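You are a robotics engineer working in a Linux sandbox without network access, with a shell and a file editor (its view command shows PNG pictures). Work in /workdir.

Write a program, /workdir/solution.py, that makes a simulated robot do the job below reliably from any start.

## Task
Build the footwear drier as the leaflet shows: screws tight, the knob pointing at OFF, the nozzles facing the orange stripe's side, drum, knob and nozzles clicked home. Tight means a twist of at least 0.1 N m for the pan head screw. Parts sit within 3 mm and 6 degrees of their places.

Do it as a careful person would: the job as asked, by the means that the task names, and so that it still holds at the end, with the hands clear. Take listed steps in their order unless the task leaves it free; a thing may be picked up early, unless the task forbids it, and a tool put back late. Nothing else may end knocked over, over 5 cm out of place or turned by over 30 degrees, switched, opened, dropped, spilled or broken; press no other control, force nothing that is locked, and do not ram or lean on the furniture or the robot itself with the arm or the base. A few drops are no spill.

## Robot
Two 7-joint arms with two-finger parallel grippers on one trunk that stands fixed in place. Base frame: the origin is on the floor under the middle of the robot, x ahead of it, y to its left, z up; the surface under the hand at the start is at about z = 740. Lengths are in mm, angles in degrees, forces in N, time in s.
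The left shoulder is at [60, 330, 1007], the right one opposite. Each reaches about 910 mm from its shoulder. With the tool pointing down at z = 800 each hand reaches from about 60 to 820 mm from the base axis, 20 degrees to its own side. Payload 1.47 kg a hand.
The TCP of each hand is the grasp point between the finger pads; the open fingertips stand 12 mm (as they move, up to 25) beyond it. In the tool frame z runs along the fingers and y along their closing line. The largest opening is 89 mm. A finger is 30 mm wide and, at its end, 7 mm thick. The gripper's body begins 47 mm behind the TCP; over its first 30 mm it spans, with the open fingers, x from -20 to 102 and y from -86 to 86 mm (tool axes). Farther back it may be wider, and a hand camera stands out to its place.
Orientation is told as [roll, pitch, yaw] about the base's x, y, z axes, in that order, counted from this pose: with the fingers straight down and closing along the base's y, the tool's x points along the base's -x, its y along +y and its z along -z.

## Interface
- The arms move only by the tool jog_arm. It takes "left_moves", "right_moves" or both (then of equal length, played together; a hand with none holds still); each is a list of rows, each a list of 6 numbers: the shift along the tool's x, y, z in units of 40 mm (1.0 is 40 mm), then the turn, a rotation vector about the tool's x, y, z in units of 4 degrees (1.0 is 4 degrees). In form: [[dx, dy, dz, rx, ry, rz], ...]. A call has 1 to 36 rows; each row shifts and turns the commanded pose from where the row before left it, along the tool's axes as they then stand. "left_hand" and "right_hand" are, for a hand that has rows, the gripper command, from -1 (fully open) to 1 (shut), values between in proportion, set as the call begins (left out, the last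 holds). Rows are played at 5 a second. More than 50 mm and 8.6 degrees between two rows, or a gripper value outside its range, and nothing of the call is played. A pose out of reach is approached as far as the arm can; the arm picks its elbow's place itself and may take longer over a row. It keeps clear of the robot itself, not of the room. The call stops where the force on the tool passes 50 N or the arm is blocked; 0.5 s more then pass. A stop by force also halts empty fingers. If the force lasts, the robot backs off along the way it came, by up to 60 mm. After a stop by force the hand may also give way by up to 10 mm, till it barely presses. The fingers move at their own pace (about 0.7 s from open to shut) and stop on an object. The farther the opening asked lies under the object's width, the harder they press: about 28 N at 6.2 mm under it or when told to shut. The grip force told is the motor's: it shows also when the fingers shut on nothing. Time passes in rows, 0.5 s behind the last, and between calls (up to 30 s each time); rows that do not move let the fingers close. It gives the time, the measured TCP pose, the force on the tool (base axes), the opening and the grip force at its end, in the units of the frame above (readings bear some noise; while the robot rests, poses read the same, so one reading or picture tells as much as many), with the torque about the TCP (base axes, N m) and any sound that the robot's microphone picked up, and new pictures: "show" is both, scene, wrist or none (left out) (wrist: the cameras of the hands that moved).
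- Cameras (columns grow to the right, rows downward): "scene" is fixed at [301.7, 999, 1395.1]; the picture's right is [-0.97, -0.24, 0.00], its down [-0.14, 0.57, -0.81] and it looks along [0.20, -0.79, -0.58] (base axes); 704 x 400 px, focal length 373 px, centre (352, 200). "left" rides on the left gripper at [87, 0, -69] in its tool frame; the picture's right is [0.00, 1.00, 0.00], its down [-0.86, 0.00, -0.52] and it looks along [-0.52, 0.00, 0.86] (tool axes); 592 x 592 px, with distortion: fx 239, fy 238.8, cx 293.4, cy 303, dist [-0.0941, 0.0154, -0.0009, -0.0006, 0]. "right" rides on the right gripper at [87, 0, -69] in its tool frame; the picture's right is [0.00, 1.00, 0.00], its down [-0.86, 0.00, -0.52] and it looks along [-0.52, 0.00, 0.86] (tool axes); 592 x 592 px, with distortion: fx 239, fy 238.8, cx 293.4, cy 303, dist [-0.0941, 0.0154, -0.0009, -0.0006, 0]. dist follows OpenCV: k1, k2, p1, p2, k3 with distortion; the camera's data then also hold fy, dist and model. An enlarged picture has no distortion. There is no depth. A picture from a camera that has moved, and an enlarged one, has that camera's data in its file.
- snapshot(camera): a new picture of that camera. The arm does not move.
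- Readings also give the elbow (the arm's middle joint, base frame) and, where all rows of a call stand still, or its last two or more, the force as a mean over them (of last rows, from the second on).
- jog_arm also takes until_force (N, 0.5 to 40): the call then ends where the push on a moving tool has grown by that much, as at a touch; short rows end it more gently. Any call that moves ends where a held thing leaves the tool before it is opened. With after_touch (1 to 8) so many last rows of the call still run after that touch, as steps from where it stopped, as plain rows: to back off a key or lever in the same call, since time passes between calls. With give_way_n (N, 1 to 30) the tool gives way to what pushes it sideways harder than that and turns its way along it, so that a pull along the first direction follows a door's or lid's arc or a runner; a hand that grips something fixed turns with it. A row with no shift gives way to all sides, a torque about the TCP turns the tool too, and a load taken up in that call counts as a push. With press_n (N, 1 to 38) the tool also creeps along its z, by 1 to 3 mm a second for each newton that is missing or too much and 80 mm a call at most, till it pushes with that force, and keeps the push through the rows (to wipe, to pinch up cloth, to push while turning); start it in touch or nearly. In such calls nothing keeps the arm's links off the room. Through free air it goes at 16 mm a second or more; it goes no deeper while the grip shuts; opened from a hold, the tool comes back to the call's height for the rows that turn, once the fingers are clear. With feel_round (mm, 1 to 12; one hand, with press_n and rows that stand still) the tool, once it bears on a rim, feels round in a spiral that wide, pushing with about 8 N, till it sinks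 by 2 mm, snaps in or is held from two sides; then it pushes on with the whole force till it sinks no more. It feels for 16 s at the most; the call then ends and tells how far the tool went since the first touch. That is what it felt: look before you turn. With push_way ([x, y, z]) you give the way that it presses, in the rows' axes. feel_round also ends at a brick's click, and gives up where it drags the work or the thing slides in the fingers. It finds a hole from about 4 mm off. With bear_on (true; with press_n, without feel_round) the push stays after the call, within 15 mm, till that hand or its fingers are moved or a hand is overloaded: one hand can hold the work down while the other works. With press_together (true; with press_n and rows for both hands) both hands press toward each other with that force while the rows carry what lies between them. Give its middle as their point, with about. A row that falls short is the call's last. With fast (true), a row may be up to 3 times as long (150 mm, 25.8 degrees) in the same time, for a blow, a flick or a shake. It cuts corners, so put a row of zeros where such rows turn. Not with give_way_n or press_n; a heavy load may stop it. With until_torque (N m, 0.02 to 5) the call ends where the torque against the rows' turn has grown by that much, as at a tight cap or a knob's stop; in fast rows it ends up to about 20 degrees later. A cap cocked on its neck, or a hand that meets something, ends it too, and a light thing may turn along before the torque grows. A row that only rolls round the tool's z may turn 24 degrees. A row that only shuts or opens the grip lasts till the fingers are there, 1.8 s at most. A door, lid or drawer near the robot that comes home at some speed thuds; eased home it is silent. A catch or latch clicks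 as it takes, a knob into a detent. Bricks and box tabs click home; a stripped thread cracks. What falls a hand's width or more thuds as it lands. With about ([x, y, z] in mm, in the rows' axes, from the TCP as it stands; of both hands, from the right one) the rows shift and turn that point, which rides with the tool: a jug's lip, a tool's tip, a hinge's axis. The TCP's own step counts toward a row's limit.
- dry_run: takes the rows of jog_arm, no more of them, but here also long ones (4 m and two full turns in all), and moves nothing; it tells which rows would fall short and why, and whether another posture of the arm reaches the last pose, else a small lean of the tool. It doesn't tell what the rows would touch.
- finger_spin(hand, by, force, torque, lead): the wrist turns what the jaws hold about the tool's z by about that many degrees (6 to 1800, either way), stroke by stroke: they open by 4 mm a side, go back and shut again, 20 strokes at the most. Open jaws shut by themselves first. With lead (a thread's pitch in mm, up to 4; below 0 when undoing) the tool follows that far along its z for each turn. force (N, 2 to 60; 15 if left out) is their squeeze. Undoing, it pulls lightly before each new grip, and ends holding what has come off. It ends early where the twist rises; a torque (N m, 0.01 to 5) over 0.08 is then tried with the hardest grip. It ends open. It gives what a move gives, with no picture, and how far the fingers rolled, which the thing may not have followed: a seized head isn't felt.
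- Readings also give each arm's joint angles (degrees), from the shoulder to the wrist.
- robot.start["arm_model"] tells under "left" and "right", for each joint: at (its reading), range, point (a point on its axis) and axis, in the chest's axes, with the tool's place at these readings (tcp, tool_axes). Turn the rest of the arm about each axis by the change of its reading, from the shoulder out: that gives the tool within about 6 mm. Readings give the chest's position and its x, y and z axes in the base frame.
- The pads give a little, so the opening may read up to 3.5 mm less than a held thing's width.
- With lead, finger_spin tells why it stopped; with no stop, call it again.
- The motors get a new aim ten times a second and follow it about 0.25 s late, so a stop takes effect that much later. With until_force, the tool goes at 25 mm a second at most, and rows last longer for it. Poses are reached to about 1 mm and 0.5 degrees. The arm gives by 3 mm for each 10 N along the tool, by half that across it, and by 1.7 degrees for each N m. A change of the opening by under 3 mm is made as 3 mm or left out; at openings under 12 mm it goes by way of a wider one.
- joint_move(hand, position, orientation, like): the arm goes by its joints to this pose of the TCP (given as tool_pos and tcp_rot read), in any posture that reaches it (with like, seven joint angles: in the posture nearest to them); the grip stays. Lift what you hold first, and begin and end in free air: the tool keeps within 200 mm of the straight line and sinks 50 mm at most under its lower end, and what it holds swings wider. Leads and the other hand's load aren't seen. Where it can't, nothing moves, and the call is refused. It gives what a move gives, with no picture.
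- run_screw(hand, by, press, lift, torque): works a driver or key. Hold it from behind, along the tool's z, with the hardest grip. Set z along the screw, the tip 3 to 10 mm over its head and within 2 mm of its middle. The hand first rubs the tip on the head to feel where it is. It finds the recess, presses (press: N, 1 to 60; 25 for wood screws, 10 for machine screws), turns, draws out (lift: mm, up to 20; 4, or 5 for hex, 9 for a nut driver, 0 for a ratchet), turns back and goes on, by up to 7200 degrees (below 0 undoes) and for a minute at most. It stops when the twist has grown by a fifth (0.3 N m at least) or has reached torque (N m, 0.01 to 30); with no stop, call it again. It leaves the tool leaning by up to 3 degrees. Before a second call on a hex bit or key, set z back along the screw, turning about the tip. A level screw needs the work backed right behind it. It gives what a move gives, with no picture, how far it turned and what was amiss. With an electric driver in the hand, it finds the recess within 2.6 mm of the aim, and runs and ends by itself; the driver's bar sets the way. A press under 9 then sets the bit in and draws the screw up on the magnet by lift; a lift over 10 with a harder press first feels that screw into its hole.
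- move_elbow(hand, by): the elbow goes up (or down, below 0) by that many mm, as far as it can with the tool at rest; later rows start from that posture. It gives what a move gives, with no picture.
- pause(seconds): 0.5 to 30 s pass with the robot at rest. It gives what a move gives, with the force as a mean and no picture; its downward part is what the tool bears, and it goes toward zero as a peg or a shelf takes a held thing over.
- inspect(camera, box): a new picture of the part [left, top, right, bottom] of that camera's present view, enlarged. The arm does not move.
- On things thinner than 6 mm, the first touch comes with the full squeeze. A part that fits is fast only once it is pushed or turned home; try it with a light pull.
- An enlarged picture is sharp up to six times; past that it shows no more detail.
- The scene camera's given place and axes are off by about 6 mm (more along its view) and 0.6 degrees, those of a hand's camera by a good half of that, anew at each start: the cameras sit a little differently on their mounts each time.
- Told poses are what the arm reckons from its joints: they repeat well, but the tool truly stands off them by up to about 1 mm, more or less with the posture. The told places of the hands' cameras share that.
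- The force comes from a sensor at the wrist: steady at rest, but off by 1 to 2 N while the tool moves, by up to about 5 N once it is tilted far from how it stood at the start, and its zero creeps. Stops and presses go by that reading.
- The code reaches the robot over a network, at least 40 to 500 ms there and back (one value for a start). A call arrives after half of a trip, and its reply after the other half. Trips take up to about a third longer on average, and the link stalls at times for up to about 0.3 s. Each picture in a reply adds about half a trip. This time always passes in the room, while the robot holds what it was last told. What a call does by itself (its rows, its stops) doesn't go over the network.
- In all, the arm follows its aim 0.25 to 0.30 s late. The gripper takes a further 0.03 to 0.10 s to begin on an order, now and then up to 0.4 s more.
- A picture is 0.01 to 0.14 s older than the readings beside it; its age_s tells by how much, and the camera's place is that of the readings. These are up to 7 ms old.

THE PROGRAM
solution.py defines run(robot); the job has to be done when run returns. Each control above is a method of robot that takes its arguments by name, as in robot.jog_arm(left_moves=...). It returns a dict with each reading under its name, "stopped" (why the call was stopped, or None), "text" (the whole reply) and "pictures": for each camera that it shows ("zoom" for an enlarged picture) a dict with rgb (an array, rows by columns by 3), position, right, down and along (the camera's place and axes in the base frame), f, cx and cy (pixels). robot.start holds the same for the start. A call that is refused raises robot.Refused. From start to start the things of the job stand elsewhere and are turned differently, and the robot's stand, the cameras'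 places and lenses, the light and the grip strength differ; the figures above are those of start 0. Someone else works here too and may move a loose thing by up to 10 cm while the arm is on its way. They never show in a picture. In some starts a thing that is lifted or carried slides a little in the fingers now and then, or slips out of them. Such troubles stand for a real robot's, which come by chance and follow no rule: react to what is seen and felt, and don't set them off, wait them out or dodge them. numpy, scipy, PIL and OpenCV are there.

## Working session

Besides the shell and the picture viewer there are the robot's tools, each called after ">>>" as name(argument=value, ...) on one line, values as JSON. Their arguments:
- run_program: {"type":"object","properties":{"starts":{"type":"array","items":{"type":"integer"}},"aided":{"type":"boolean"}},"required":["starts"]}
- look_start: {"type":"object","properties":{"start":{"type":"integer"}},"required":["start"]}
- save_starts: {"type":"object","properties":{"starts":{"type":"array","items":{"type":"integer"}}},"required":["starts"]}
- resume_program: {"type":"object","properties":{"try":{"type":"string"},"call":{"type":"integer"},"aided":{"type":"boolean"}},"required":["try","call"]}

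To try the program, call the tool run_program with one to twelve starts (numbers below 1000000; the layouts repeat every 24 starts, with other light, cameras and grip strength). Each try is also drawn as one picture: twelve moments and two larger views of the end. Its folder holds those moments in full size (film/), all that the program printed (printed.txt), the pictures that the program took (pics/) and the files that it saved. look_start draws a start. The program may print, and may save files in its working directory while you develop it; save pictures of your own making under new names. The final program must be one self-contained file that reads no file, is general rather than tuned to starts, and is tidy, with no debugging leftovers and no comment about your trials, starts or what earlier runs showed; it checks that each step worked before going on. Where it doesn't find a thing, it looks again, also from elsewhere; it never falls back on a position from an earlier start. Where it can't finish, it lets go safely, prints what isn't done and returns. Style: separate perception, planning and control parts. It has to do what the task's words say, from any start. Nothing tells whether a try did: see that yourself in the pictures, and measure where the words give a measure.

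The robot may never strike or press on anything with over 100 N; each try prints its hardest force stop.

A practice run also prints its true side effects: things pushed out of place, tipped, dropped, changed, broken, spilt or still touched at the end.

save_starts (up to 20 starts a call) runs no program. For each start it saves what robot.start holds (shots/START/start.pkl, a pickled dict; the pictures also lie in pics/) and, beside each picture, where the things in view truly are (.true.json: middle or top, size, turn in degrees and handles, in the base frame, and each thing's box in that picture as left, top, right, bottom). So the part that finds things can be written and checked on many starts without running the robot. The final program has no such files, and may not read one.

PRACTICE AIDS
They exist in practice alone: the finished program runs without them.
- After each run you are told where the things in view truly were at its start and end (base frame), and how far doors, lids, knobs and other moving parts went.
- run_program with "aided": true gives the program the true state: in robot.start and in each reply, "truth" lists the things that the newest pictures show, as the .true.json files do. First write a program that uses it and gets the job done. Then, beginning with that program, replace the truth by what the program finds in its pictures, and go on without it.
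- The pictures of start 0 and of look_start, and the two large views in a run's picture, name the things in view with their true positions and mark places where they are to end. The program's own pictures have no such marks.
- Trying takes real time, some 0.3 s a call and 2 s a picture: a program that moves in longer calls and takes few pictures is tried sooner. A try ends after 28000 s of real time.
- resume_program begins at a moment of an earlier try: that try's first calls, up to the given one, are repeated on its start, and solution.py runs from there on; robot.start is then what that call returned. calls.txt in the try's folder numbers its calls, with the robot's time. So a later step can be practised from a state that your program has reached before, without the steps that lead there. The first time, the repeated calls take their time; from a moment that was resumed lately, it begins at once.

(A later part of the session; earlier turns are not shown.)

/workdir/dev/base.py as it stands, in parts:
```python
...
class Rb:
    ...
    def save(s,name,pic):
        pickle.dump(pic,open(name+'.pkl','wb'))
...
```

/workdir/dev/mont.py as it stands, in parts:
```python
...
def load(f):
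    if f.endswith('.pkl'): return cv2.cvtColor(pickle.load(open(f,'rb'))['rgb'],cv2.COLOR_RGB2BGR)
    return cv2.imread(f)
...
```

>>> run_program(starts=[12,13,14,15,16,17,18,19,20,21,22,23], aided=true)

```text
start 12: the program ran to its end; ended at 64 s after 56 calls; force stops 0; side effects: none; picture: runs/025_start12/film.png
truly, at the start (base frame, mm): drier case middle [646.0, 405.0, 769.0], turned -178.0 degrees; blower motor middle [446.0, 208.0, 755.0], turned 110.0 degrees; clockwork timer middle [445.0, -97.0, 771.0], turned -170.0 degrees; air filter middle [450.0, 123.0, 760.0], turned -12.0 degrees; heater block middle [541.0, 62.0, 760.0], turned 69.0 degrees; heater block middle [617.0, 213.0, 760.0], turned 54.0 degrees; socket plate middle [652.0, 693.0, 755.0], turned 4.0 degrees; scent pod middle [518.0, 176.0, 752.0], turned 103.0 degrees; long pipe middle [733.0, -55.0, 830.0], turned -87.0 degrees; long pipe middle [731.0, 9.0, 830.0], turned -87.0 degrees; short pipe middle [875.0, -57.0, 790.0], turned 86.0 degrees; short pipe middle [490.0, -172.0, 790.0], turned 74.0 degrees; blower drum middle [423.0, 360.0, 748.0], turned 91.0 degrees; pan head screw middle [544.0, 827.0, 744.0], turned 65.0 degrees; pan head screw middle [428.0, 528.0, 744.0], turned -151.0 degrees; timer knob middle [411.0, 451.0, 748.0], turned 160.0 degrees
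truly, at the end (base frame, mm): drier case middle [646.0, 405.0, 769.0], turned -178.0 degrees; blower motor middle [446.0, 208.0, 755.0], turned 110.0 degrees; clockwork timer middle [445.0, -97.0, 771.0], turned -170.0 degrees; air filter middle [450.0, 123.0, 760.0], turned -12.0 degrees; heater block middle [541.0, 62.0, 760.0], turned 69.0 degrees; heater block middle [617.0, 213.0, 760.0], turned 54.0 degrees; socket plate middle [652.0, 693.0, 755.0], turned 4.0 degrees; scent pod middle [518.0, 176.0, 752.0], turned 103.0 degrees; long pipe middle [733.0, -55.0, 830.0], turned -87.0 degrees; long pipe middle [731.0, 9.0, 830.0], turned -87.0 degrees; short pipe middle [875.0, -57.0, 790.0], turned 86.0 degrees; short pipe middle [490.0, -172.0, 790.0], turned 74.0 degrees; blower drum middle [423.0, 360.0, 748.0], turned 91.0 degrees; pan head screw middle [428.0, 528.0, 744.0], turned -151.0 degrees; timer knob middle [411.0, 451.0, 748.0], turned 160.0 degrees; air nozzle middle [527.0, 253.0, 755.0], turned -60.0 degrees

start 13: the program ran to its end; ended at 68 s after 56 calls; force stops 0; side effects: none; picture: runs/025_start13/film.png
truly, at the start (base frame, mm): drier case middle [630.0, 250.0, 769.0], turned -90.0 degrees; blower motor middle [492.0, 178.0, 755.0], turned -62.0 degrees; clockwork timer middle [462.0, -58.0, 771.0], turned -99.0 degrees; air filter middle [507.0, 17.0, 760.0], turned -3.0 degrees; heater block middle [407.0, 23.0, 760.0], turned -53.0 degrees; heater block middle [619.0, 13.0, 760.0], turned -86.0 degrees; socket plate middle [675.0, 552.0, 755.0], turned 85.0 degrees; scent pod middle [491.0, 267.0, 752.0], turned -114.0 degrees; long pipe middle [764.0, -108.0, 830.0], turned -96.0 degrees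; long pipe middle [771.0, -44.0, 830.0], turned -96.0 degrees; short pipe middle [693.0, -66.0, 790.0], turned 82.0 degrees; short pipe middle [685.0, -147.0, 790.0], turned 130.0 degrees; blower drum middle [425.0, 295.0, 748.0], turned 82.0 degrees; pan head screw middle [471.0, 660.0, 744.0], turned 65.0 degrees; timer knob middle [543.0, 411.0, 748.0], turned -122.0 degrees; air nozzle middle [544.0, 81.0, 764.0], turned -103.0 degrees
truly, at the end (base frame, mm): drier case middle [630.0, 250.0, 769.0], turned -90.0 degrees; blower motor middle [492.0, 178.0, 755.0], turned -62.0 degrees; clockwork timer middle [462.0, -58.0, 771.0], turned -99.0 degrees; air filter middle [507.0, 17.0, 760.0], turned -3.0 degrees; heater block middle [407.0, 23.0, 760.0], turned -53.0 degrees; heater block middle [619.0, 13.0, 760.0], turned -86.0 degrees; socket plate middle [675.0, 552.0, 755.0], turned 85.0 degrees; scent pod middle [491.0, 267.0, 752.0], turned -114.0 degrees; long pipe middle [764.0, -108.0, 830.0], turned -96.0 degrees; long pipe middle [771.0, -44.0, 830.0], turned -96.0 degrees; short pipe middle [693.0, -66.0, 790.0], turned 82.0 degrees; short pipe middle [685.0, -147.0, 790.0], turned 130.0 degrees; blower drum middle [425.0, 295.0, 748.0], turned 82.0 degrees; pan head screw middle [519.0, 670.0, 744.0], turned -110.0 degrees; timer knob middle [543.0, 411.0, 748.0], turned -122.0 degrees; air nozzle middle [544.0, 81.0, 764.0], turned -103.0 degrees

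start 14: the program ran to its end; ended at 70 s after 56 calls; force stops 0; side effects: none; picture: runs/025_start14/film.png
truly, at the start (base frame, mm): drier case middle [709.0, 211.0, 769.0], turned -104.0 degrees; blower motor middle [559.0, 111.0, 755.0], turned -95.0 degrees; clockwork timer middle [452.0, 138.0, 771.0], turned 172.0 degrees; air filter middle [499.0, 45.0, 760.0], turned -5.0 degrees; heater block middle [638.0, -125.0, 760.0], turned 6.0 degrees; heater block middle [559.0, -249.0, 760.0], turned -127.0 degrees; socket plate middle [734.0, 554.0, 755.0], turned 46.0 degrees; scent pod middle [436.0, 530.0, 752.0], turned -121.0 degrees; long pipe middle [760.0, -176.0, 830.0], turned -90.0 degrees; long pipe middle [760.0, -112.0, 830.0], turned -90.0 degrees; short pipe middle [760.0, -257.0, 790.0], turned 61.0 degrees; short pipe middle [890.0, -29.0, 790.0], turned -130.0 degrees; blower drum middle [522.0, 244.0, 748.0], turned -58.0 degrees; pan head screw middle [540.0, 664.0, 744.0], turned 125.0 degrees; pan head screw middle [578.0, 390.0, 744.0], turned -148.0 degrees; timer knob middle [489.0, 377.0, 748.0], turned -163.0 degrees
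truly, at the end (base frame, mm): drier case middle [709.0, 211.0, 769.0], turned -104.0 degrees; blower motor middle [559.0, 111.0, 755.0], turned -95.0 degrees; clockwork timer middle [452.0, 138.0, 771.0], turned 172.0 degrees; air filter middle [499.0, 45.0, 760.0], turned -5.0 degrees; heater block middle [638.0, -125.0, 760.0], turned 6.0 degrees; heater block middle [559.0, -249.0, 760.0], turned -127.0 degrees; socket plate middle [734.0, 554.0, 755.0], turned 46.0 degrees; scent pod middle [436.0, 530.0, 752.0], turned -121.0 degrees; long pipe middle [760.0, -176.0, 830.0], turned -90.0 degrees; long pipe middle [760.0, -112.0, 830.0], turned -90.0 degrees; short pipe middle [760.0, -257.0, 790.0], turned 61.0 degrees; short pipe middle [890.0, -29.0, 790.0], turned -130.0 degrees; blower drum middle [522.0, 244.0, 748.0], turned -58.0 degrees; pan head screw middle [540.0, 664.0, 744.0], turned 125.0 degrees; pan head screw middle [578.0, 390.0, 744.0], turned -148.0 degrees; timer knob middle [489.0, 377.0, 748.0], turned -163.0 degrees

start 15: the program ran to its end; ended at 62 s after 56 calls; force stops 0; side effects: none; picture: runs/025_start15/film.png
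truly, at the start (base frame, mm): drier case middle [687.0, 204.0, 769.0], turned 79.0 degrees; blower motor middle [510.0, -63.0, 755.0], turned -121.0 degrees; clockwork timer middle [584.0, 37.0, 771.0], turned 173.0 degrees; air filter middle [502.0, 100.0, 760.0], turned -7.0 degrees; heater block middle [541.0, 280.0, 760.0], turned -75.0 degrees; heater block middle [604.0, -146.0, 760.0], turned -164.0 degrees; socket plate middle [719.0, 552.0, 755.0], turned -2.0 degrees; scent pod middle [749.0, 371.0, 752.0], turned -132.0 degrees; long pipe middle [760.0, -176.0, 830.0], turned -90.0 degrees; long pipe middle [760.0, -112.0, 830.0], turned -90.0 degrees; short pipe middle [853.0, 5.0, 753.0], turned 87.0 degrees; short pipe middle [457.0, 3.0, 790.0], turned -135.0 degrees; blower drum middle [489.0, 205.0, 748.0], turned -60.0 degrees; pan head screw middle [455.0, 556.0, 762.0], turned -83.0 degrees; pan head screw middle [594.0, 382.0, 744.0], turned -14.0 degrees; timer knob middle [543.0, 399.0, 748.0], turned -158.0 degrees
truly, at the end (base frame, mm): drier case middle [687.0, 204.0, 769.0], turned 79.0 degrees; blower motor middle [510.0, -63.0, 755.0], turned -121.0 degrees; clockwork timer middle [584.0, 37.0, 771.0], turned 173.0 degrees; air filter middle [502.0, 100.0, 760.0], turned -7.0 degrees; heater block middle [541.0, 280.0, 760.0], turned -75.0 degrees; heater block middle [604.0, -146.0, 760.0], turned -164.0 degrees; socket plate middle [719.0, 552.0, 755.0], turned -2.0 degrees; scent pod middle [749.0, 371.0, 752.0], turned -132.0 degrees; long pipe middle [760.0, -176.0, 830.0], turned -90.0 degrees; long pipe middle [760.0, -112.0, 830.0], turned -90.0 degrees; short pipe middle [853.0, 5.0, 753.0], turned 87.0 degrees;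 short pipe middle [457.0, 3.0, 790.0], turned -135.0 degrees; blower drum middle [489.0, 205.0, 748.0], turned -60.0 degrees; pan head screw middle [455.0, 556.0, 762.0], turned -83.0 degrees; pan head screw middle [594.0, 382.0, 744.0], turned -14.0 degrees; timer knob middle [543.0, 399.0, 748.0], turned -158.0 degrees

start 16: the program ran to its end; ended at 64 s after 56 calls; force stops 0; side effects: none; picture: runs/025_start16/film.png
truly, at the start (base frame, mm): drier case middle [720.0, 199.0, 769.0], turned -72.0 degrees; blower motor middle [568.0, 424.0, 755.0], turned -54.0 degrees; clockwork timer middle [557.0, 126.0, 771.0], turned -37.0 degrees; air filter middle [469.0, 124.0, 760.0], turned 18.0 degrees; heater block middle [497.0, -41.0, 760.0], turned -174.0 degrees; heater block middle [651.0, -161.0, 760.0], turned -110.0 degrees; socket plate middle [703.0, 480.0, 755.0], turned -87.0 degrees; scent pod middle [468.0, 307.0, 752.0], turned -93.0 degrees; long pipe middle [742.0, -174.0, 830.0], turned -94.0 degrees; long pipe middle [747.0, -110.0, 830.0], turned -94.0 degrees; short pipe middle [902.0, 39.0, 790.0], turned -132.0 degrees; short pipe middle [776.0, -266.0, 790.0], turned -78.0 degrees; blower drum middle [530.0, 331.0, 748.0], turned -90.0 degrees; pan head screw middle [461.0, 676.0, 744.0], turned 159.0 degrees; pan head screw middle [423.0, 494.0, 744.0], turned 162.0 degrees; timer knob middle [453.0, 412.0, 748.0], turned -76.0 degrees
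truly, at the end (base frame, mm): drier case middle [720.0, 199.0, 769.0], turned -72.0 degrees; blower motor middle [568.0, 424.0, 755.0], turned -54.0 degrees; clockwork timer middle [557.0, 126.0, 771.0], turned -37.0 degrees; air filter middle [469.0, 124.0, 760.0], turned 18.0 degrees; heater block middle [497.0, -41.0, 760.0], turned -174.0 degrees; heater block middle [651.0, -161.0, 760.0], turned -110.0 degrees; socket plate middle [703.0, 480.0, 755.0], turned -87.0 degrees; scent pod middle [468.0, 307.0, 752.0], turned -93.0 degrees; long pipe middle [742.0, -174.0, 830.0], turned -94.0 degrees; long pipe middle [747.0, -110.0, 830.0], turned -94.0 degrees; short pipe middle [902.0, 39.0, 790.0], turned -132.0 degrees; short pipe middle [776.0, -266.0, 790.0], turned -78.0 degrees; blower drum middle [530.0, 331.0, 748.0], turned -90.0 degrees; pan head screw middle [461.0, 676.0, 744.0], turned 159.0 degrees; pan head screw middle [423.0, 494.0, 744.0], turned 162.0 degrees; timer knob middle [453.0, 412.0, 748.0], turned -76.0 degrees

start 17: the program ran to its end; ended at 65 s after 56 calls; force stops 0; side effects: none; picture: runs/025_start17/film.png
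truly, at the start (base frame, mm): drier case middle [630.0, 109.0, 769.0], turned -85.0 degrees; blower motor middle [368.0, 202.0, 755.0], turned 83.0 degrees; clockwork timer middle [513.0, 266.0, 771.0], turned 81.0 degrees; air filter middle [406.0, -87.0, 760.0], turned -20.0 degrees; heater block middle [428.0, 11.0, 760.0], turned 24.0 degrees; heater block middle [428.0, -135.0, 760.0], turned 92.0 degrees; socket plate middle [652.0, 403.0, 755.0], turned -86.0 degrees; scent pod middle [477.0, 171.0, 752.0], turned -4.0 degrees; long pipe middle [664.0, -292.0, 830.0], turned -94.0 degrees; long pipe middle [668.0, -228.0, 830.0], turned -94.0 degrees; short pipe middle [591.0, -314.0, 790.0], turned -21.0 degrees; short pipe middle [497.0, 107.0, 790.0], turned -42.0 degrees; blower drum middle [382.0, 97.0, 748.0], turned -11.0 degrees; pan head screw middle [494.0, 543.0, 744.0], turned 165.0 degrees; pan head screw middle [341.0, 511.0, 756.0], turned 74.0 degrees; timer knob middle [385.0, 370.0, 748.0], turned -148.0 degrees
truly, at the end (base frame, mm): drier case middle [630.0, 109.0, 769.0], turned -85.0 degrees; blower motor middle [368.0, 202.0, 755.0], turned 83.0 degrees; clockwork timer middle [513.0, 266.0, 771.0], turned 81.0 degrees; air filter middle [406.0, -87.0, 760.0], turned -20.0 degrees; heater block middle [428.0, 11.0, 760.0], turned 24.0 degrees; heater block middle [428.0, -135.0, 760.0], turned 92.0 degrees; socket plate middle [652.0, 403.0, 755.0], turned -86.0 degrees; scent pod middle [477.0, 171.0, 752.0], turned -4.0 degrees; long pipe middle [664.0, -292.0, 830.0], turned -94.0 degrees; long pipe middle [668.0, -228.0, 830.0], turned -94.0 degrees; short pipe middle [591.0, -314.0, 790.0], turned -21.0 degrees; short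 pipe middle [497.0, 107.0, 790.0], turned -42.0 degrees; blower drum middle [382.0, 97.0, 748.0], turned -11.0 degrees; pan head screw middle [494.0, 543.0, 744.0], turned 165.0 degrees; pan head screw middle [341.0, 511.0, 756.0], turned 74.0 degrees; timer knob middle [385.0, 370.0, 748.0], turned -148.0 degrees

start 18: the program ran to its end; ended at 63 s after 56 calls; force stops 0; side effects: none; picture: runs/025_start18/film.png
truly, at the start (base frame, mm): drier case middle [626.0, 160.0, 769.0], turned -91.0 degrees; blower motor middle [629.0, 319.0, 755.0], turned 142.0 degrees; clockwork timer middle [534.0, 321.0, 771.0], turned 88.0 degrees; air filter middle [444.0, 40.0, 760.0], turned -26.0 degrees; heater block middle [456.0, -57.0, 760.0], turned -46.0 degrees; heater block middle [633.0, -81.0, 760.0], turned 153.0 degrees; socket plate middle [636.0, 535.0, 755.0], turned 88.0 degrees; scent pod middle [759.0, 252.0, 752.0], turned -52.0 degrees; long pipe middle [821.0, -196.0, 830.0], turned -95.0 degrees; long pipe middle [827.0, -132.0, 830.0], turned -95.0 degrees; short pipe middle [513.0, -288.0, 790.0], turned -27.0 degrees; short pipe middle [750.0, 39.0, 790.0], turned 144.0 degrees; blower drum middle [429.0, 251.0, 748.0], turned -27.0 degrees; pan head screw middle [421.0, 541.0, 756.0], turned -180.0 degrees; timer knob middle [412.0, 376.0, 748.0], turned -29.0 degrees; air nozzle middle [658.0, -3.0, 755.0], turned 168.0 degrees
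truly, at the end (base frame, mm): drier case middle [626.0, 160.0, 769.0], turned -91.0 degrees; blower motor middle [629.0, 319.0, 755.0], turned 142.0 degrees; clockwork timer middle [534.0, 321.0, 771.0], turned 88.0 degrees; air filter middle [444.0, 40.0, 760.0], turned -26.0 degrees; heater block middle [456.0, -57.0, 760.0], turned -46.0 degrees; heater block middle [633.0, -81.0, 760.0], turned 153.0 degrees; socket plate middle [636.0, 535.0, 755.0], turned 88.0 degrees; scent pod middle [759.0, 252.0, 752.0], turned -52.0 degrees; long pipe middle [821.0, -196.0, 830.0], turned -95.0 degrees; long pipe middle [827.0, -132.0, 830.0], turned -95.0 degrees; short pipe middle [513.0, -288.0, 790.0], turned -27.0 degrees; short pipe middle [750.0, 39.0, 790.0], turned 144.0 degrees; blower drum middle [429.0, 251.0, 748.0], turned -27.0 degrees; pan head screw middle [523.0, 600.0, 744.0], turned -11.0 degrees; pan head screw middle [421.0, 541.0, 756.0], turned -180.0 degrees; timer knob middle [412.0, 376.0, 748.0], turned -29.0 degrees

start 19: the program ran to its end; ended at 66 s after 56 calls; force stops 0; side effects: none; picture: runs/025_start19/film.png
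truly, at the start (base frame, mm): drier case middle [603.0, 172.0, 769.0], turned 85.0 degrees; blower motor middle [340.0, 272.0, 755.0], turned 102.0 degrees; clockwork timer middle [409.0, -48.0, 771.0], turned 22.0 degrees; air filter middle [446.0, 75.0, 760.0], turned -32.0 degrees; heater block middle [445.0, -136.0, 760.0], turned -119.0 degrees; heater block middle [364.0, -183.0, 760.0], turned 144.0 degrees; socket plate middle [609.0, 451.0, 755.0], turned -88.0 degrees; scent pod middle [380.0, 339.0, 752.0], turned 66.0 degrees; long pipe middle [681.0, -235.0, 830.0], turned -89.0 degrees; long pipe middle [680.0, -171.0, 830.0], turned -89.0 degrees; short pipe middle [847.0, -82.0, 790.0], turned 98.0 degrees; short pipe middle [528.0, -219.0, 790.0], turned -12.0 degrees; blower drum middle [424.0, 147.0, 748.0], turned 178.0 degrees; pan head screw middle [456.0, 510.0, 756.0], turned -11.0 degrees; pan head screw middle [410.0, 249.0, 744.0], turned 50.0 degrees; timer knob middle [467.0, 264.0, 748.0], turned 48.0 degrees
truly, at the end (base frame, mm): drier case middle [603.0, 172.0, 769.0], turned 85.0 degrees; blower motor middle [340.0, 272.0, 755.0], turned 102.0 degrees; clockwork timer middle [409.0, -48.0, 771.0], turned 22.0 degrees; air filter middle [446.0, 75.0, 760.0], turned -32.0 degrees; heater block middle [445.0, -136.0, 760.0], turned -119.0 degrees; heater block middle [364.0, -183.0, 760.0], turned 144.0 degrees; socket plate middle [609.0, 451.0, 755.0], turned -88.0 degrees; scent pod middle [380.0, 339.0, 752.0], turned 66.0 degrees; long pipe middle [681.0, -235.0, 830.0], turned -89.0 degrees; long pipe middle [680.0, -171.0, 830.0], turned -89.0 degrees; short pipe middle [847.0, -82.0, 790.0], turned 98.0 degrees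; short pipe middle [528.0, -219.0, 790.0], turned -12.0 degrees; blower drum middle [424.0, 147.0, 748.0], turned 178.0 degrees; pan head screw middle [456.0, 510.0, 756.0], turned -11.0 degrees; pan head screw middle [410.0, 249.0, 744.0], turned 50.0 degrees; timer knob middle [467.0, 264.0, 748.0], turned 48.0 degrees

start 20: the program ran to its end; ended at 72 s after 56 calls; force stops 0; side effects: none; picture: runs/025_start20/film.png
truly, at the start (base frame, mm): drier case middle [691.0, 199.0, 769.0], turned 176.0 degrees; blower motor middle [564.0, 57.0, 755.0], turned 37.0 degrees; clockwork timer middle [482.0, -233.0, 771.0], turned 111.0 degrees; air filter middle [583.0, -29.0, 760.0], turned 5.0 degrees; heater block middle [493.0, -98.0, 760.0], turned -2.0 degrees; heater block middle [591.0, -86.0, 760.0], turned -171.0 degrees; socket plate middle [709.0, 490.0, 755.0], turned -105.0 degrees; scent pod middle [484.0, 102.0, 752.0], turned -63.0 degrees; long pipe middle [827.0, -142.0, 830.0], turned -78.0 degrees; long pipe middle [813.0, -80.0, 830.0], turned -78.0 degrees; short pipe middle [571.0, -305.0, 790.0], turned -59.0 degrees; short pipe middle [771.0, -247.0, 790.0], turned -163.0 degrees; blower drum middle [500.0, 263.0, 748.0], turned -91.0 degrees; pan head screw middle [494.0, 592.0, 744.0], turned -146.0 degrees; pan head screw middle [488.0, 363.0, 744.0], turned -108.0 degrees; timer knob middle [532.0, 365.0, 748.0], turned 162.0 degrees
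truly, at the end (base frame, mm): drier case middle [691.0, 199.0, 769.0], turned 176.0 degrees; blower motor middle [564.0, 57.0, 755.0], turned 37.0 degrees; clockwork timer middle [482.0, -233.0, 771.0], turned 111.0 degrees; air filter middle [583.0, -29.0, 760.0], turned 5.0 degrees; heater block middle [493.0, -98.0, 760.0], turned -2.0 degrees; heater block middle [591.0, -86.0, 760.0], turned -171.0 degrees; socket plate middle [709.0, 490.0, 755.0], turned -105.0 degrees; scent pod middle [484.0, 102.0, 752.0], turned -63.0 degrees; long pipe middle [827.0, -142.0, 830.0], turned -78.0 degrees; long pipe middle [813.0, -80.0, 830.0], turned -78.0 degrees; short pipe middle [571.0, -305.0, 790.0], turned -59.0 degrees; short pipe middle [771.0, -247.0, 790.0], turned -163.0 degrees; blower drum middle [500.0, 263.0, 748.0], turned -91.0 degrees; pan head screw middle [494.0, 592.0, 744.0], turned -146.0 degrees; pan head screw middle [488.0, 363.0, 744.0], turned -108.0 degrees; timer knob middle [532.0, 365.0, 748.0], turned 162.0 degrees

start 21: the program ran to its end; ended at 71 s after 56 calls; force stops 0; side effects: none; picture: runs/025_start21/film.png
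truly, at the start (base frame, mm): drier case middle [640.0, 186.0, 769.0], turned 100.0 degrees; blower motor middle [590.0, 346.0, 755.0], turned 83.0 degrees; clockwork timer middle [518.0, -244.0, 771.0], turned 146.0 degrees; air filter middle [449.0, 27.0, 760.0], turned -25.0 degrees; heater block middle [619.0, -103.0, 760.0], turned -162.0 degrees; heater block middle [463.0, -106.0, 760.0], turned -34.0 degrees; socket plate middle [657.0, 512.0, 755.0], turned 63.0 degrees; scent pod middle [447.0, 315.0, 752.0], turned 178.0 degrees; long pipe middle [710.0, -226.0, 830.0], turned -90.0 degrees; long pipe middle [710.0, -162.0, 830.0], turned -90.0 degrees; short pipe middle [908.0, -208.0, 790.0], turned 149.0 degrees; short pipe middle [815.0, -150.0, 790.0], turned 81.0 degrees; blower drum middle [473.0, 138.0, 748.0], turned -52.0 degrees; pan head screw middle [474.0, 611.0, 744.0], turned 159.0 degrees; pan head screw middle [485.0, 380.0, 744.0], turned -72.0 degrees; timer knob middle [415.0, 216.0, 748.0], turned 125.0 degrees
truly, at the end (base frame, mm): drier case middle [640.0, 186.0, 769.0], turned 100.0 degrees; blower motor middle [590.0, 346.0, 755.0], turned 83.0 degrees; clockwork timer middle [518.0, -244.0, 771.0], turned 146.0 degrees; air filter middle [449.0, 27.0, 760.0], turned -25.0 degrees; heater block middle [619.0, -103.0, 760.0], turned -162.0 degrees; heater block middle [463.0, -106.0, 760.0], turned -34.0 degrees; socket plate middle [657.0, 512.0, 755.0], turned 63.0 degrees; scent pod middle [447.0, 315.0, 752.0], turned 178.0 degrees; long pipe middle [710.0, -226.0, 830.0], turned -90.0 degrees; long pipe middle [710.0, -162.0, 830.0], turned -90.0 degrees; short pipe middle [908.0, -208.0, 790.0], turned 149.0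 degrees; short pipe middle [815.0, -150.0, 790.0], turned 81.0 degrees; blower drum middle [473.0, 138.0, 748.0], turned -52.0 degrees; pan head screw middle [485.0, 380.0, 744.0], turned -72.0 degrees; timer knob middle [415.0, 216.0, 748.0], turned 125.0 degrees; air nozzle middle [547.0, 8.0, 755.0], turned -48.0 degrees

start 22: the program ran to its end; ended at 66 s after 56 calls; force stops 0; side effects: none; picture: runs/025_start22/film.png
truly, at the start (base frame, mm): drier case middle [617.0, 153.0, 769.0], turned -104.0 degrees; blower motor middle [432.0, 329.0, 755.0], turned -133.0 degrees; clockwork timer middle [361.0, 178.0, 771.0], turned -89.0 degrees; air filter middle [427.0, 3.0, 760.0], turned 15.0 degrees; heater block middle [421.0, -169.0, 760.0], turned 68.0 degrees; heater block middle [403.0, 68.0, 760.0], turned -61.0 degrees; socket plate middle [653.0, 443.0, 755.0], turned -83.0 degrees; scent pod middle [366.0, 331.0, 752.0], turned -33.0 degrees; long pipe middle [665.0, -226.0, 830.0], turned -90.0 degrees; long pipe middle [665.0, -162.0, 830.0], turned -90.0 degrees; short pipe middle [343.0, 28.0, 790.0], turned 73.0 degrees; short pipe middle [771.0, -67.0, 790.0], turned 49.0 degrees; blower drum middle [453.0, 143.0, 748.0], turned -83.0 degrees; pan head screw middle [362.0, 420.0, 744.0], turned 166.0 degrees; pan head screw middle [410.0, 454.0, 744.0], turned 159.0 degrees; timer knob middle [389.0, 250.0, 748.0], turned 128.0 degrees
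truly, at the end (base frame, mm): drier case middle [617.0, 153.0, 769.0], turned -104.0 degrees; blower motor middle [432.0, 329.0, 755.0], turned -133.0 degrees; clockwork timer middle [361.0, 178.0, 771.0], turned -89.0 degrees; air filter middle [427.0, 3.0, 760.0], turned 15.0 degrees; heater block middle [421.0, -169.0, 760.0], turned 68.0 degrees; heater block middle [403.0, 68.0, 760.0], turned -61.0 degrees; socket plate middle [653.0, 443.0, 755.0], turned -83.0 degrees; scent pod middle [366.0, 331.0, 752.0], turned -33.0 degrees; long pipe middle [665.0, -226.0, 830.0], turned -90.0 degrees; long pipe middle [665.0, -162.0, 830.0], turned -90.0 degrees; short pipe middle [343.0, 28.0, 790.0], turned 73.0 degrees; short pipe middle [771.0, -67.0, 790.0], turned 49.0 degrees; blower drum middle [453.0, 143.0, 748.0], turned -83.0 degrees; pan head screw middle [410.0, 454.0, 744.0], turned 159.0 degrees; timer knob middle [389.0, 250.0, 748.0], turned 128.0 degrees; air nozzle middle [563.0, -33.0, 755.0], turned 139.0 degrees

start 23: the program ran to its end; ended at 65 s after 56 calls; force stops 0; side effects: none; picture: runs/025_start23/film.png
truly, at the start (base frame, mm): drier case middle [630.0, 150.0, 769.0], turned -90.0 degrees; blower motor middle [762.0, 215.0, 755.0], turned -139.0 degrees; clockwork timer middle [441.0, -94.0, 771.0], turned -76.0 degrees; air filter middle [528.0, 13.0, 760.0], turned 8.0 degrees; heater block middle [808.0, -146.0, 760.0], turned -72.0 degrees; heater block middle [397.0, 78.0, 760.0], turned -89.0 degrees; socket plate middle [689.0, 442.0, 755.0], turned 75.0 degrees; scent pod middle [544.0, 406.0, 752.0], turned -155.0 degrees; long pipe middle [701.0, -216.0, 830.0], turned -89.0 degrees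; long pipe middle [700.0, -152.0, 830.0], turned -89.0 degrees; short pipe middle [474.0, -186.0, 790.0], turned -8.0 degrees; short pipe middle [765.0, 28.0, 790.0], turned 163.0 degrees; blower drum middle [489.0, 87.0, 748.0], turned 4.0 degrees; pan head screw middle [497.0, 408.0, 744.0], turned -104.0 degrees; pan head screw middle [460.0, 256.0, 744.0], turned 3.0 degrees; timer knob middle [509.0, 256.0, 748.0], turned 165.0 degrees
truly, at the end (base frame, mm): drier case middle [630.0, 150.0, 769.0], turned -90.0 degrees; blower motor middle [762.0, 215.0, 755.0], turned -139.0 degrees; clockwork timer middle [441.0, -94.0, 771.0], turned -76.0 degrees; air filter middle [528.0, 13.0, 760.0], turned 8.0 degrees; heater block middle [808.0, -146.0, 760.0], turned -72.0 degrees; heater block middle [397.0, 78.0, 760.0], turned -89.0 degrees; socket plate middle [689.0, 442.0, 755.0], turned 75.0 degrees; scent pod middle [544.0, 406.0, 752.0], turned -155.0 degrees; long pipe middle [701.0, -216.0, 830.0], turned -89.0 degrees; long pipe middle [700.0, -152.0, 830.0], turned -89.0 degrees; short pipe middle [474.0, -186.0, 790.0], turned -8.0 degrees; short pipe middle [765.0, 28.0, 790.0], turned 163.0 degrees; blower drum middle [489.0, 87.0, 748.0], turned 4.0 degrees; pan head screw middle [497.0, 408.0, 744.0], turned -104.0 degrees; pan head screw middle [460.0, 256.0, 744.0], turned 3.0 degrees; timer knob middle [509.0, 256.0, 748.0], turned 165.0 degrees
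```

```bash
cd /workdir && mkdir -p data && for i in $(seq 0 23); do f=$(ls runs/02[45]_start$i/survey.pkl); cp $f data/survey$i.pkl; done; du -sh data runs; df -h . | tail -1
cat > /tmp/v.py <<'E'
import pickle,cv2,numpy as np,sys
from PIL import Image
n=sys.argv[1]
d=pickle.load(open(f'/workdir/data/survey{n}.pkl','rb'))
ims=[cv2.imdecode(v['rgb'],1) for v in d['views']]+[cv2.imdecode(v['rgb'],1) for v in d['fingers']][:2]
for v in d['views']: print(v['side'],np.round(v['position']),np.round(np.degrees(v['q'])))
s=480
ims=[cv2.resize(i,(s,s),interpolation=cv2.INTER_AREA) for i in ims]
Image.fromarray(np.vstack([np.hstack(ims[i:i+4]) for i in (0,4,8)])).save('/tmp/v.png')
print(sorted({t['name'] for t in d['truth']}))
print(d['truth'][0])
E
python3 /tmp/v.py 1
```

```text
156M	data
971M	runs
/dev/vda        252G  2.7G   79G   4% /
left [ 424.  700. 1162.] [ 28. -43. -68. 120. -25.  58. -32.]
left [ 664.  580. 1163.] [  86.  -25. -102.  102.  -19.   47.  -13.]
left [ 445.  420. 1162.] [ 22. -56. -31. 148. -29.  56.   8.]
left [ 704.  299. 1163.] [ 44.   5. -42. 108.   3.  41.   1.]
left [ 445.  130. 1161.] [ 50. -34.  -9. 140. -29.  55.  54.]
left [ 665.   60. 1162.] [ 46.  10. -17.  99. -14.  47.  36.]
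right [ 376. -359. 1170.] [ 151.  -98.  -20.  111.  -59.  156. -175.]
right [ 376. -359. 1170.] [ 151.  -98.  -20.  111.  -59.  156. -175.]
right [ 357. -378. 1164.] [ 148. -100.  -19.  116.  -53.  157. -175.]
right [ 312. -209. 1233.] [ 168.  -79.  -28.  106.  -53.  148. -175.]
['air filter', 'blower drum', 'blower motor', 'clockwork timer', 'drier case', 'heater block', 'long pipe', 'pan head screw', 'scent pod', 'short pipe', 'socket plate', 'timer knob']
{'name': 'drier case', 'centre': [683.0, 215.0, 769.0], 'size': [220.0, 170.0, 59.0], 'yaw': -92.0, 'tilt': 0, 'foot_top_z': [740.0, 799.0]}
```

View /tmp/v.png

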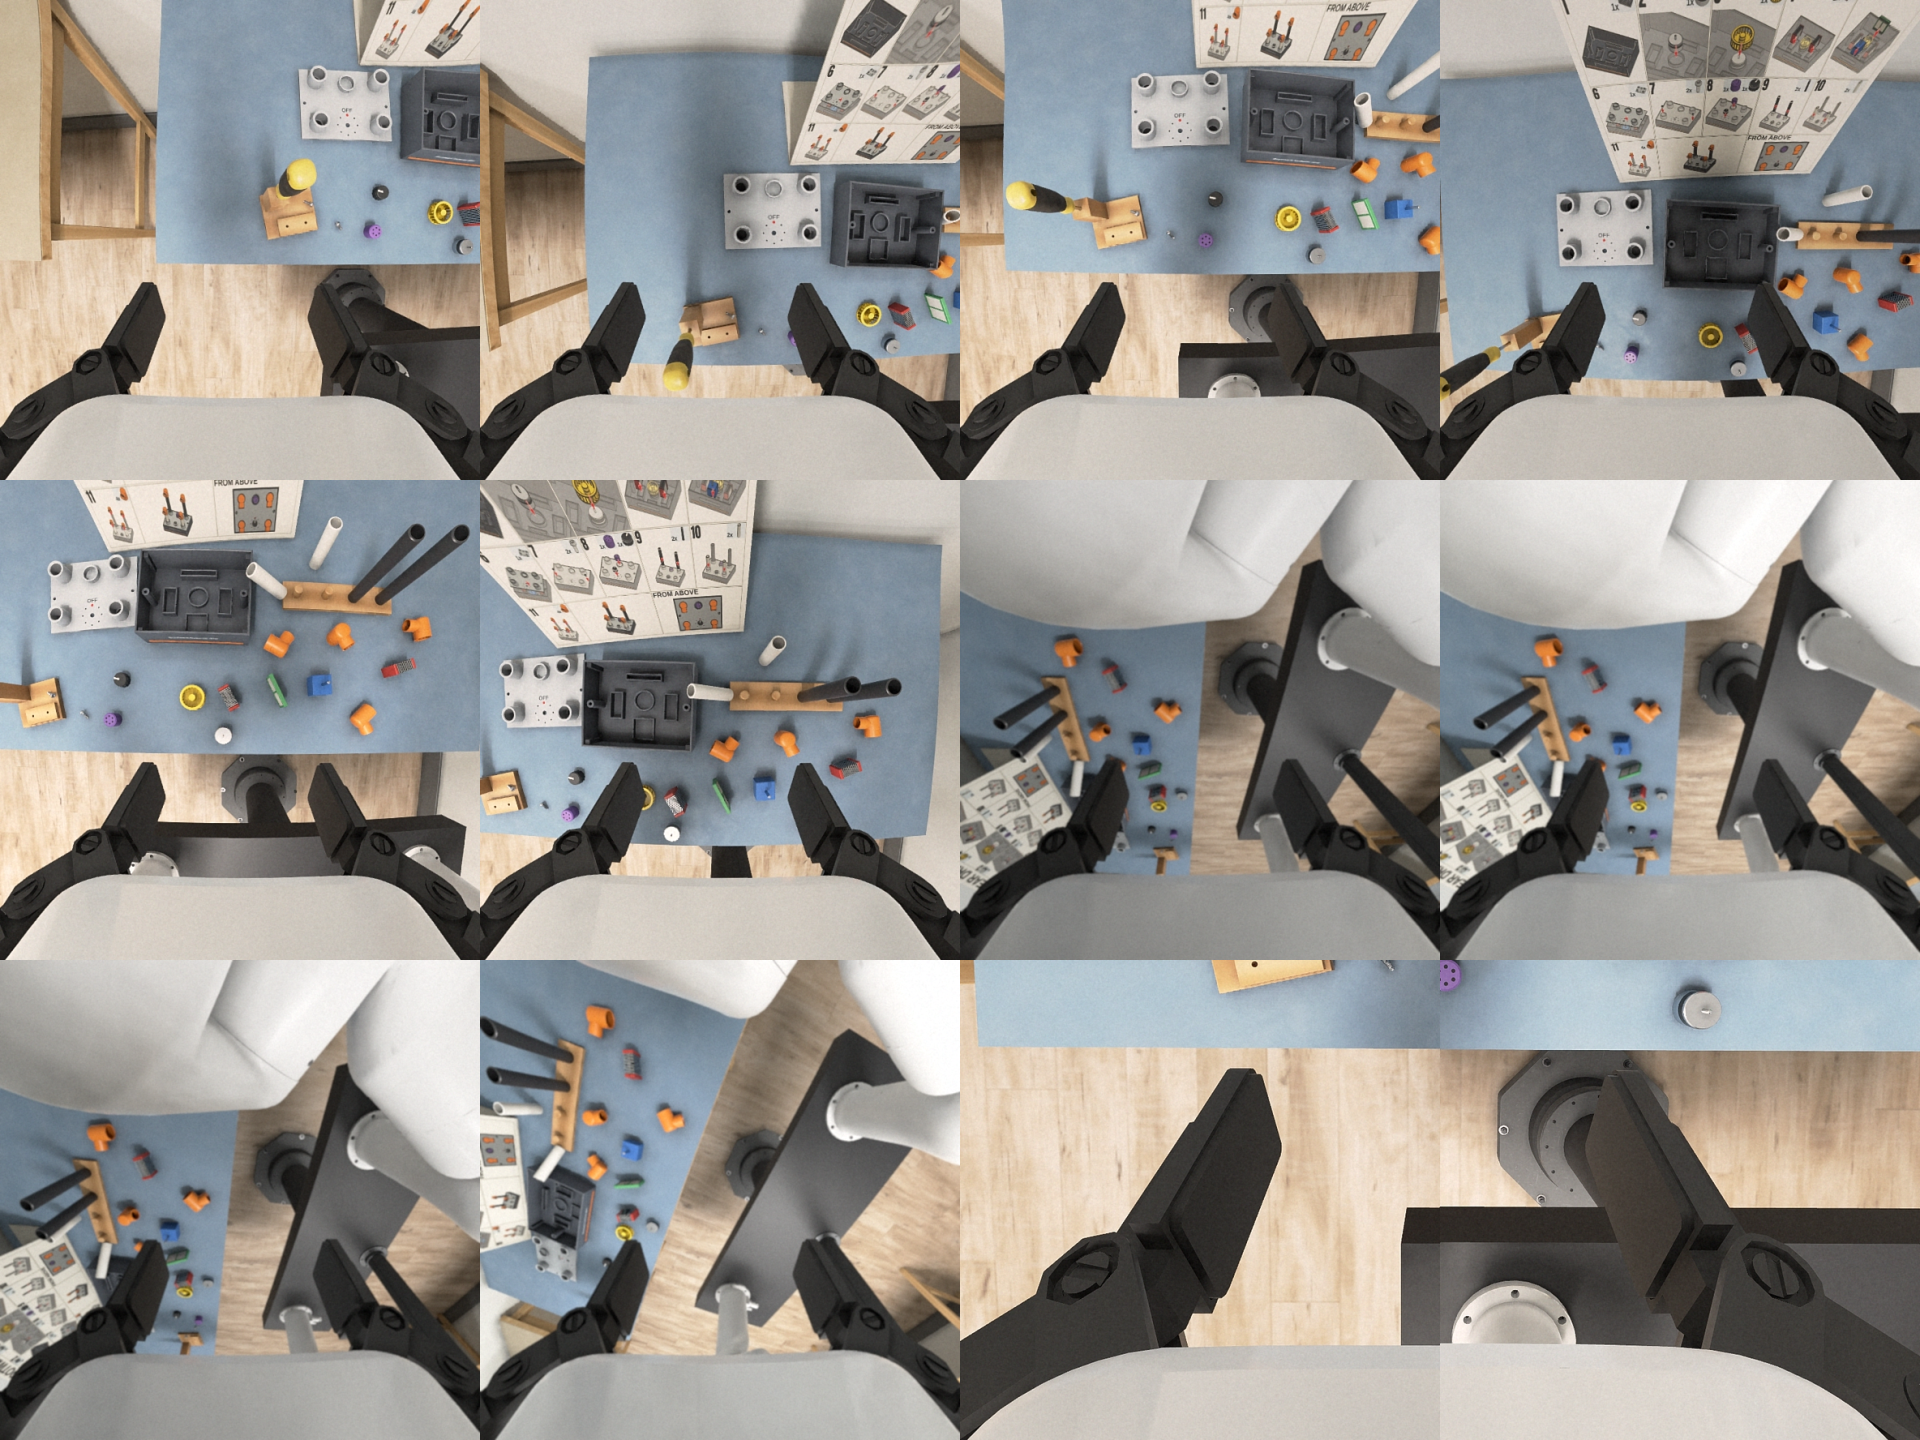

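```bash
cd /workdir && cat > /tmp/v2.py <<'E'
import pickle,numpy as np
for n in range(24):
    d=pickle.load(open(f'/workdir/data/survey{n}.pkl','rb'))
    s=d['start']
    print(n,np.round(s['left_joint angles']).astype(int)[[0,2,4,6]],np.round(s['right_joint angles']).astype(int)[[0,2,4,6]],'|',[int(np.degrees(v['q'][6])) for v in d['views']],[int(np.degrees(v['q'][2])) for v in d['views']])
m=s['arm_model']
for side in m:
    for k,v in m[side].items(): print(side,k,np.round(v,2).tolist())
E
python3 /tmp/v2.py
```

```text
0 [  35  -16   -7 -158] [  83  -52  -19 -140] | [-61, -40, -14, 4, 34, 43, -175, -175, -175, -175] [-42, -28, -11, 2, 20, 27, -19, -19, -19, -27]
1 [  82  -47  -30 -135] [  37   -8   -1 -150] | [-31, -13, 7, 1, 54, 36, -175, -175, -174, -175] [-67, -101, -30, -41, -9, -17, -20, -20, -18, -28]
2 [-60   2   1 121] [  35    4    1 -141] | [-63, -40, -16, 5, 31, 43, -175, -175, -175, -175] [-39, -24, -8, 6, 22, 31, -17, -17, -17, -27]
3 [  40  -14   -4 -153] [  82  -48  -22 -139] | [-59, -41, -10, 4, 37, 41, -175, -175, -175, -175] [-47, -35, -15, -5, 16, 19, -19, -19, -19, -26]
4 [  83  -48  -28 -136] [  44   -5   -1 -141] | [-31, -13, 8, 1, 53, 36, -175, -175, -175, -175] [-67, -101, -30, -42, -8, -17, -17, -17, -17, -26]
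5 [  85  -47  -26 -136] [  30    0    0 -150] | [-31, -12, 8, 1, 54, 35, -175, -175, -175, -175] [-67, -101, -31, -42, -10, -18, -20, -20, -19, -28]
6 [  39  -22   -6 -160] [  43   -5   -1 -141] | [-58, -42, -9, 4, 39, 41, -175, -175, -175, -175] [-49, -37, -16, -7, 13, 15, -17, -17, -17, -27]
7 [-55  43  20 161] [  30   -1    0 -150] | [-62, -40, -15, 5, 32, 43, -175, -175, -175, -175] [-39, -25, -9, 4, 22, 29, -20, -20, -19, -28]
8 [  38  -17   -7 -156] [  61  -22   -8 -138] | [-61, -41, -12, 4, 35, 42, -175, -175, -175, -175] [-45, -32, -12, -1, 18, 23, -17, -17, -17, -26]
9 [  64  -36  -13 -147] [  30    0    0 -150] | [-44, -51, -57, -32, -11, -7, -175, -175, -174, -175] [-64, -71, -146, -97, -129, -100, -20, -20, -18, -28]
10 [  35  -16   -7 -158] [  83  -52  -17 -141] | [-61, -40, -14, 4, 34, 43, -175, -175, -175, -175] [-41, -28, -10, 2, 20, 27, -19, -19, -19, -27]
11 [  38  -16   -6 -156] [  55  -25   -5 -149] | [-60, -41, -12, 4, 35, 42, -175, -175, -175, -175] [-45, -32, -12, -1, 18, 23, -20, -20, -18, -27]
12 [-61  33  21 146] [  32   10   -2 -137] | [-62, -40, -16, 5, 32, 43, -175, -175, -175, -166] [-39, -24, -9, 5, 22, 30, -21, -21, -11, -19]
13 [-81  60  24 150] [  23    4    0 -153] | [-67, -37, -28, 6, 18, 52, -175, -175, -174, -174] [-18, -3, 4, 28, 36, 63, -21, -21, -17, -26]
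14 [  34  -16   -8 -159] [  82  -50  -20 -140] | [-61, -40, -14, 4, 33, 43, -175, -175, -175, -175] [-41, -27, -10, 2, 20, 27, -19, -19, -19, -26]
15 [ 102  -87  -31 -156] [  36    4    1 -140] | [-31, -12, 8, 0, 55, 36, -175, -175, -175, -174] [-68, -100, -31, -44, -10, -19, -18, -18, -17, -27]
16 [  85  -48  -26 -136] [  45   -7   -2 -141] | [-31, -12, 8, 1, 54, 36, -175, -175, -175, -175] [-68, -100, -31, -44, -8, -19, -17, -17, -17, -27]
17 [  42  -14   -2 -151] [  82  -50  -21 -139] | [-57, -42, -8, 4, 40, 41, -175, -175, -175, -175] [-51, -40, -16, -8, 12, 14, -19, -19, -19, -26]
18 [  82  -47  -30 -135] [  45   -7   -2 -141] | [-31, -13, 8, 1, 54, 36, -175, -175, -175, -175] [-67, -102, -30, -42, -9, -17, -17, -17, -17, -27]
19 [  40  -14   -3 -152] [  81  -49  -22 -139] | [-59, -41, -9, 4, 37, 41, -175, -175, -175, -175] [-48, -35, -15, -6, 15, 18, -19, -19, -19, -26]
20 [  68  -51  -20 -155] [  45   -7   -2 -141] | [-41, -20, 3, 2, 50, 37, -175, -175, -175, -175] [-65, -110, -27, -30, -3, -8, -17, -17, -17, -27]
21 [  40  -14   -3 -153] [  83  -52  -16 -141] | [-59, -41, -9, 4, 37, 41, -175, -175, -175, -175] [-47, -35, -15, -6, 15, 18, -19, -19, -19, -27]
22 [  38  -15   -5 -155] [  83  -51  -14 -142] | [-60, -41, -12, 4, 35, 42, -175, -175, -175, -175] [-46, -32, -13, -2, 18, 23, -19, -19, -19, -27]
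23 [  39  -15   -4 -154] [  82  -48  -23 -138] | [-60, -41, -10, 4, 37, 42, -175, -175, -175, -175] [-47, -34, -14, -4, 16, 20, -19, -19, -19, -26]
left at [38.7, -15.73, -14.74, 126.76, -4.24, 68.5, -153.92]
left range [[-175.0, 175.0], [-116.0, 118.0], [-175.0, 175.0], [-3.0, 181.0], [-175.0, 175.0], [-95.0, 178.0], [-175.0, 175.0]]
left point [[60.0, 330.0, 0.0], [60.0, 330.0, 0.0], [-2.0, 379.6, 282.0], [44.5, 359.5, 295.8], [358.8, 212.3, 242.4], [358.8, 212.3, 242.4], [427.1, 178.9, 145.4]]
left axis [[0.0, 0.0, -1.0], [0.63, 0.78, 0.0], [0.21, -0.17, -0.96], [0.41, 0.91, -0.07], [-0.84, 0.41, 0.37], [0.44, 0.9, -0.0], [-0.0, 0.0, 1.0]]Traceback (most recent call last):
  File "/tmp/v2.py", line 8, in <module>
    for k,v in m[side].items(): print(side,k,np.round(v,2).tolist())
                                             ~~~~~~~~^^^^^
    return _wrapfunc(a, 'round', decimals=decimals, out=out)
    return _wrapit(obj, method, *args, **kwds)
    result = getattr(arr, method)(*args, **kwds)
numpy._core._exceptions._UFuncOutputCastingError: Cannot cast ufunc 'multiply' output from dtype('float64') to dtype('bool') with casting rule 'same_kind'
```

```bash
cd /workdir
cat > /tmp/v.py <<'E'
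import pickle,cv2,numpy as np,sys
from PIL import Image
ims=[]
for n in range(24):
    d=pickle.load(open(f'/workdir/data/survey{n}.pkl','rb'))
    ims.append(cv2.resize(cv2.imdecode(d['views'][4]['rgb'],1)[:370],(400,250),interpolation=cv2.INTER_AREA))
Image.fromarray(np.vstack([np.hstack(ims[i:i+4]) for i in range(0,24,4)])).save('/tmp/v.png')
E
python3 /tmp/v.py
```

```text
(no output)
```

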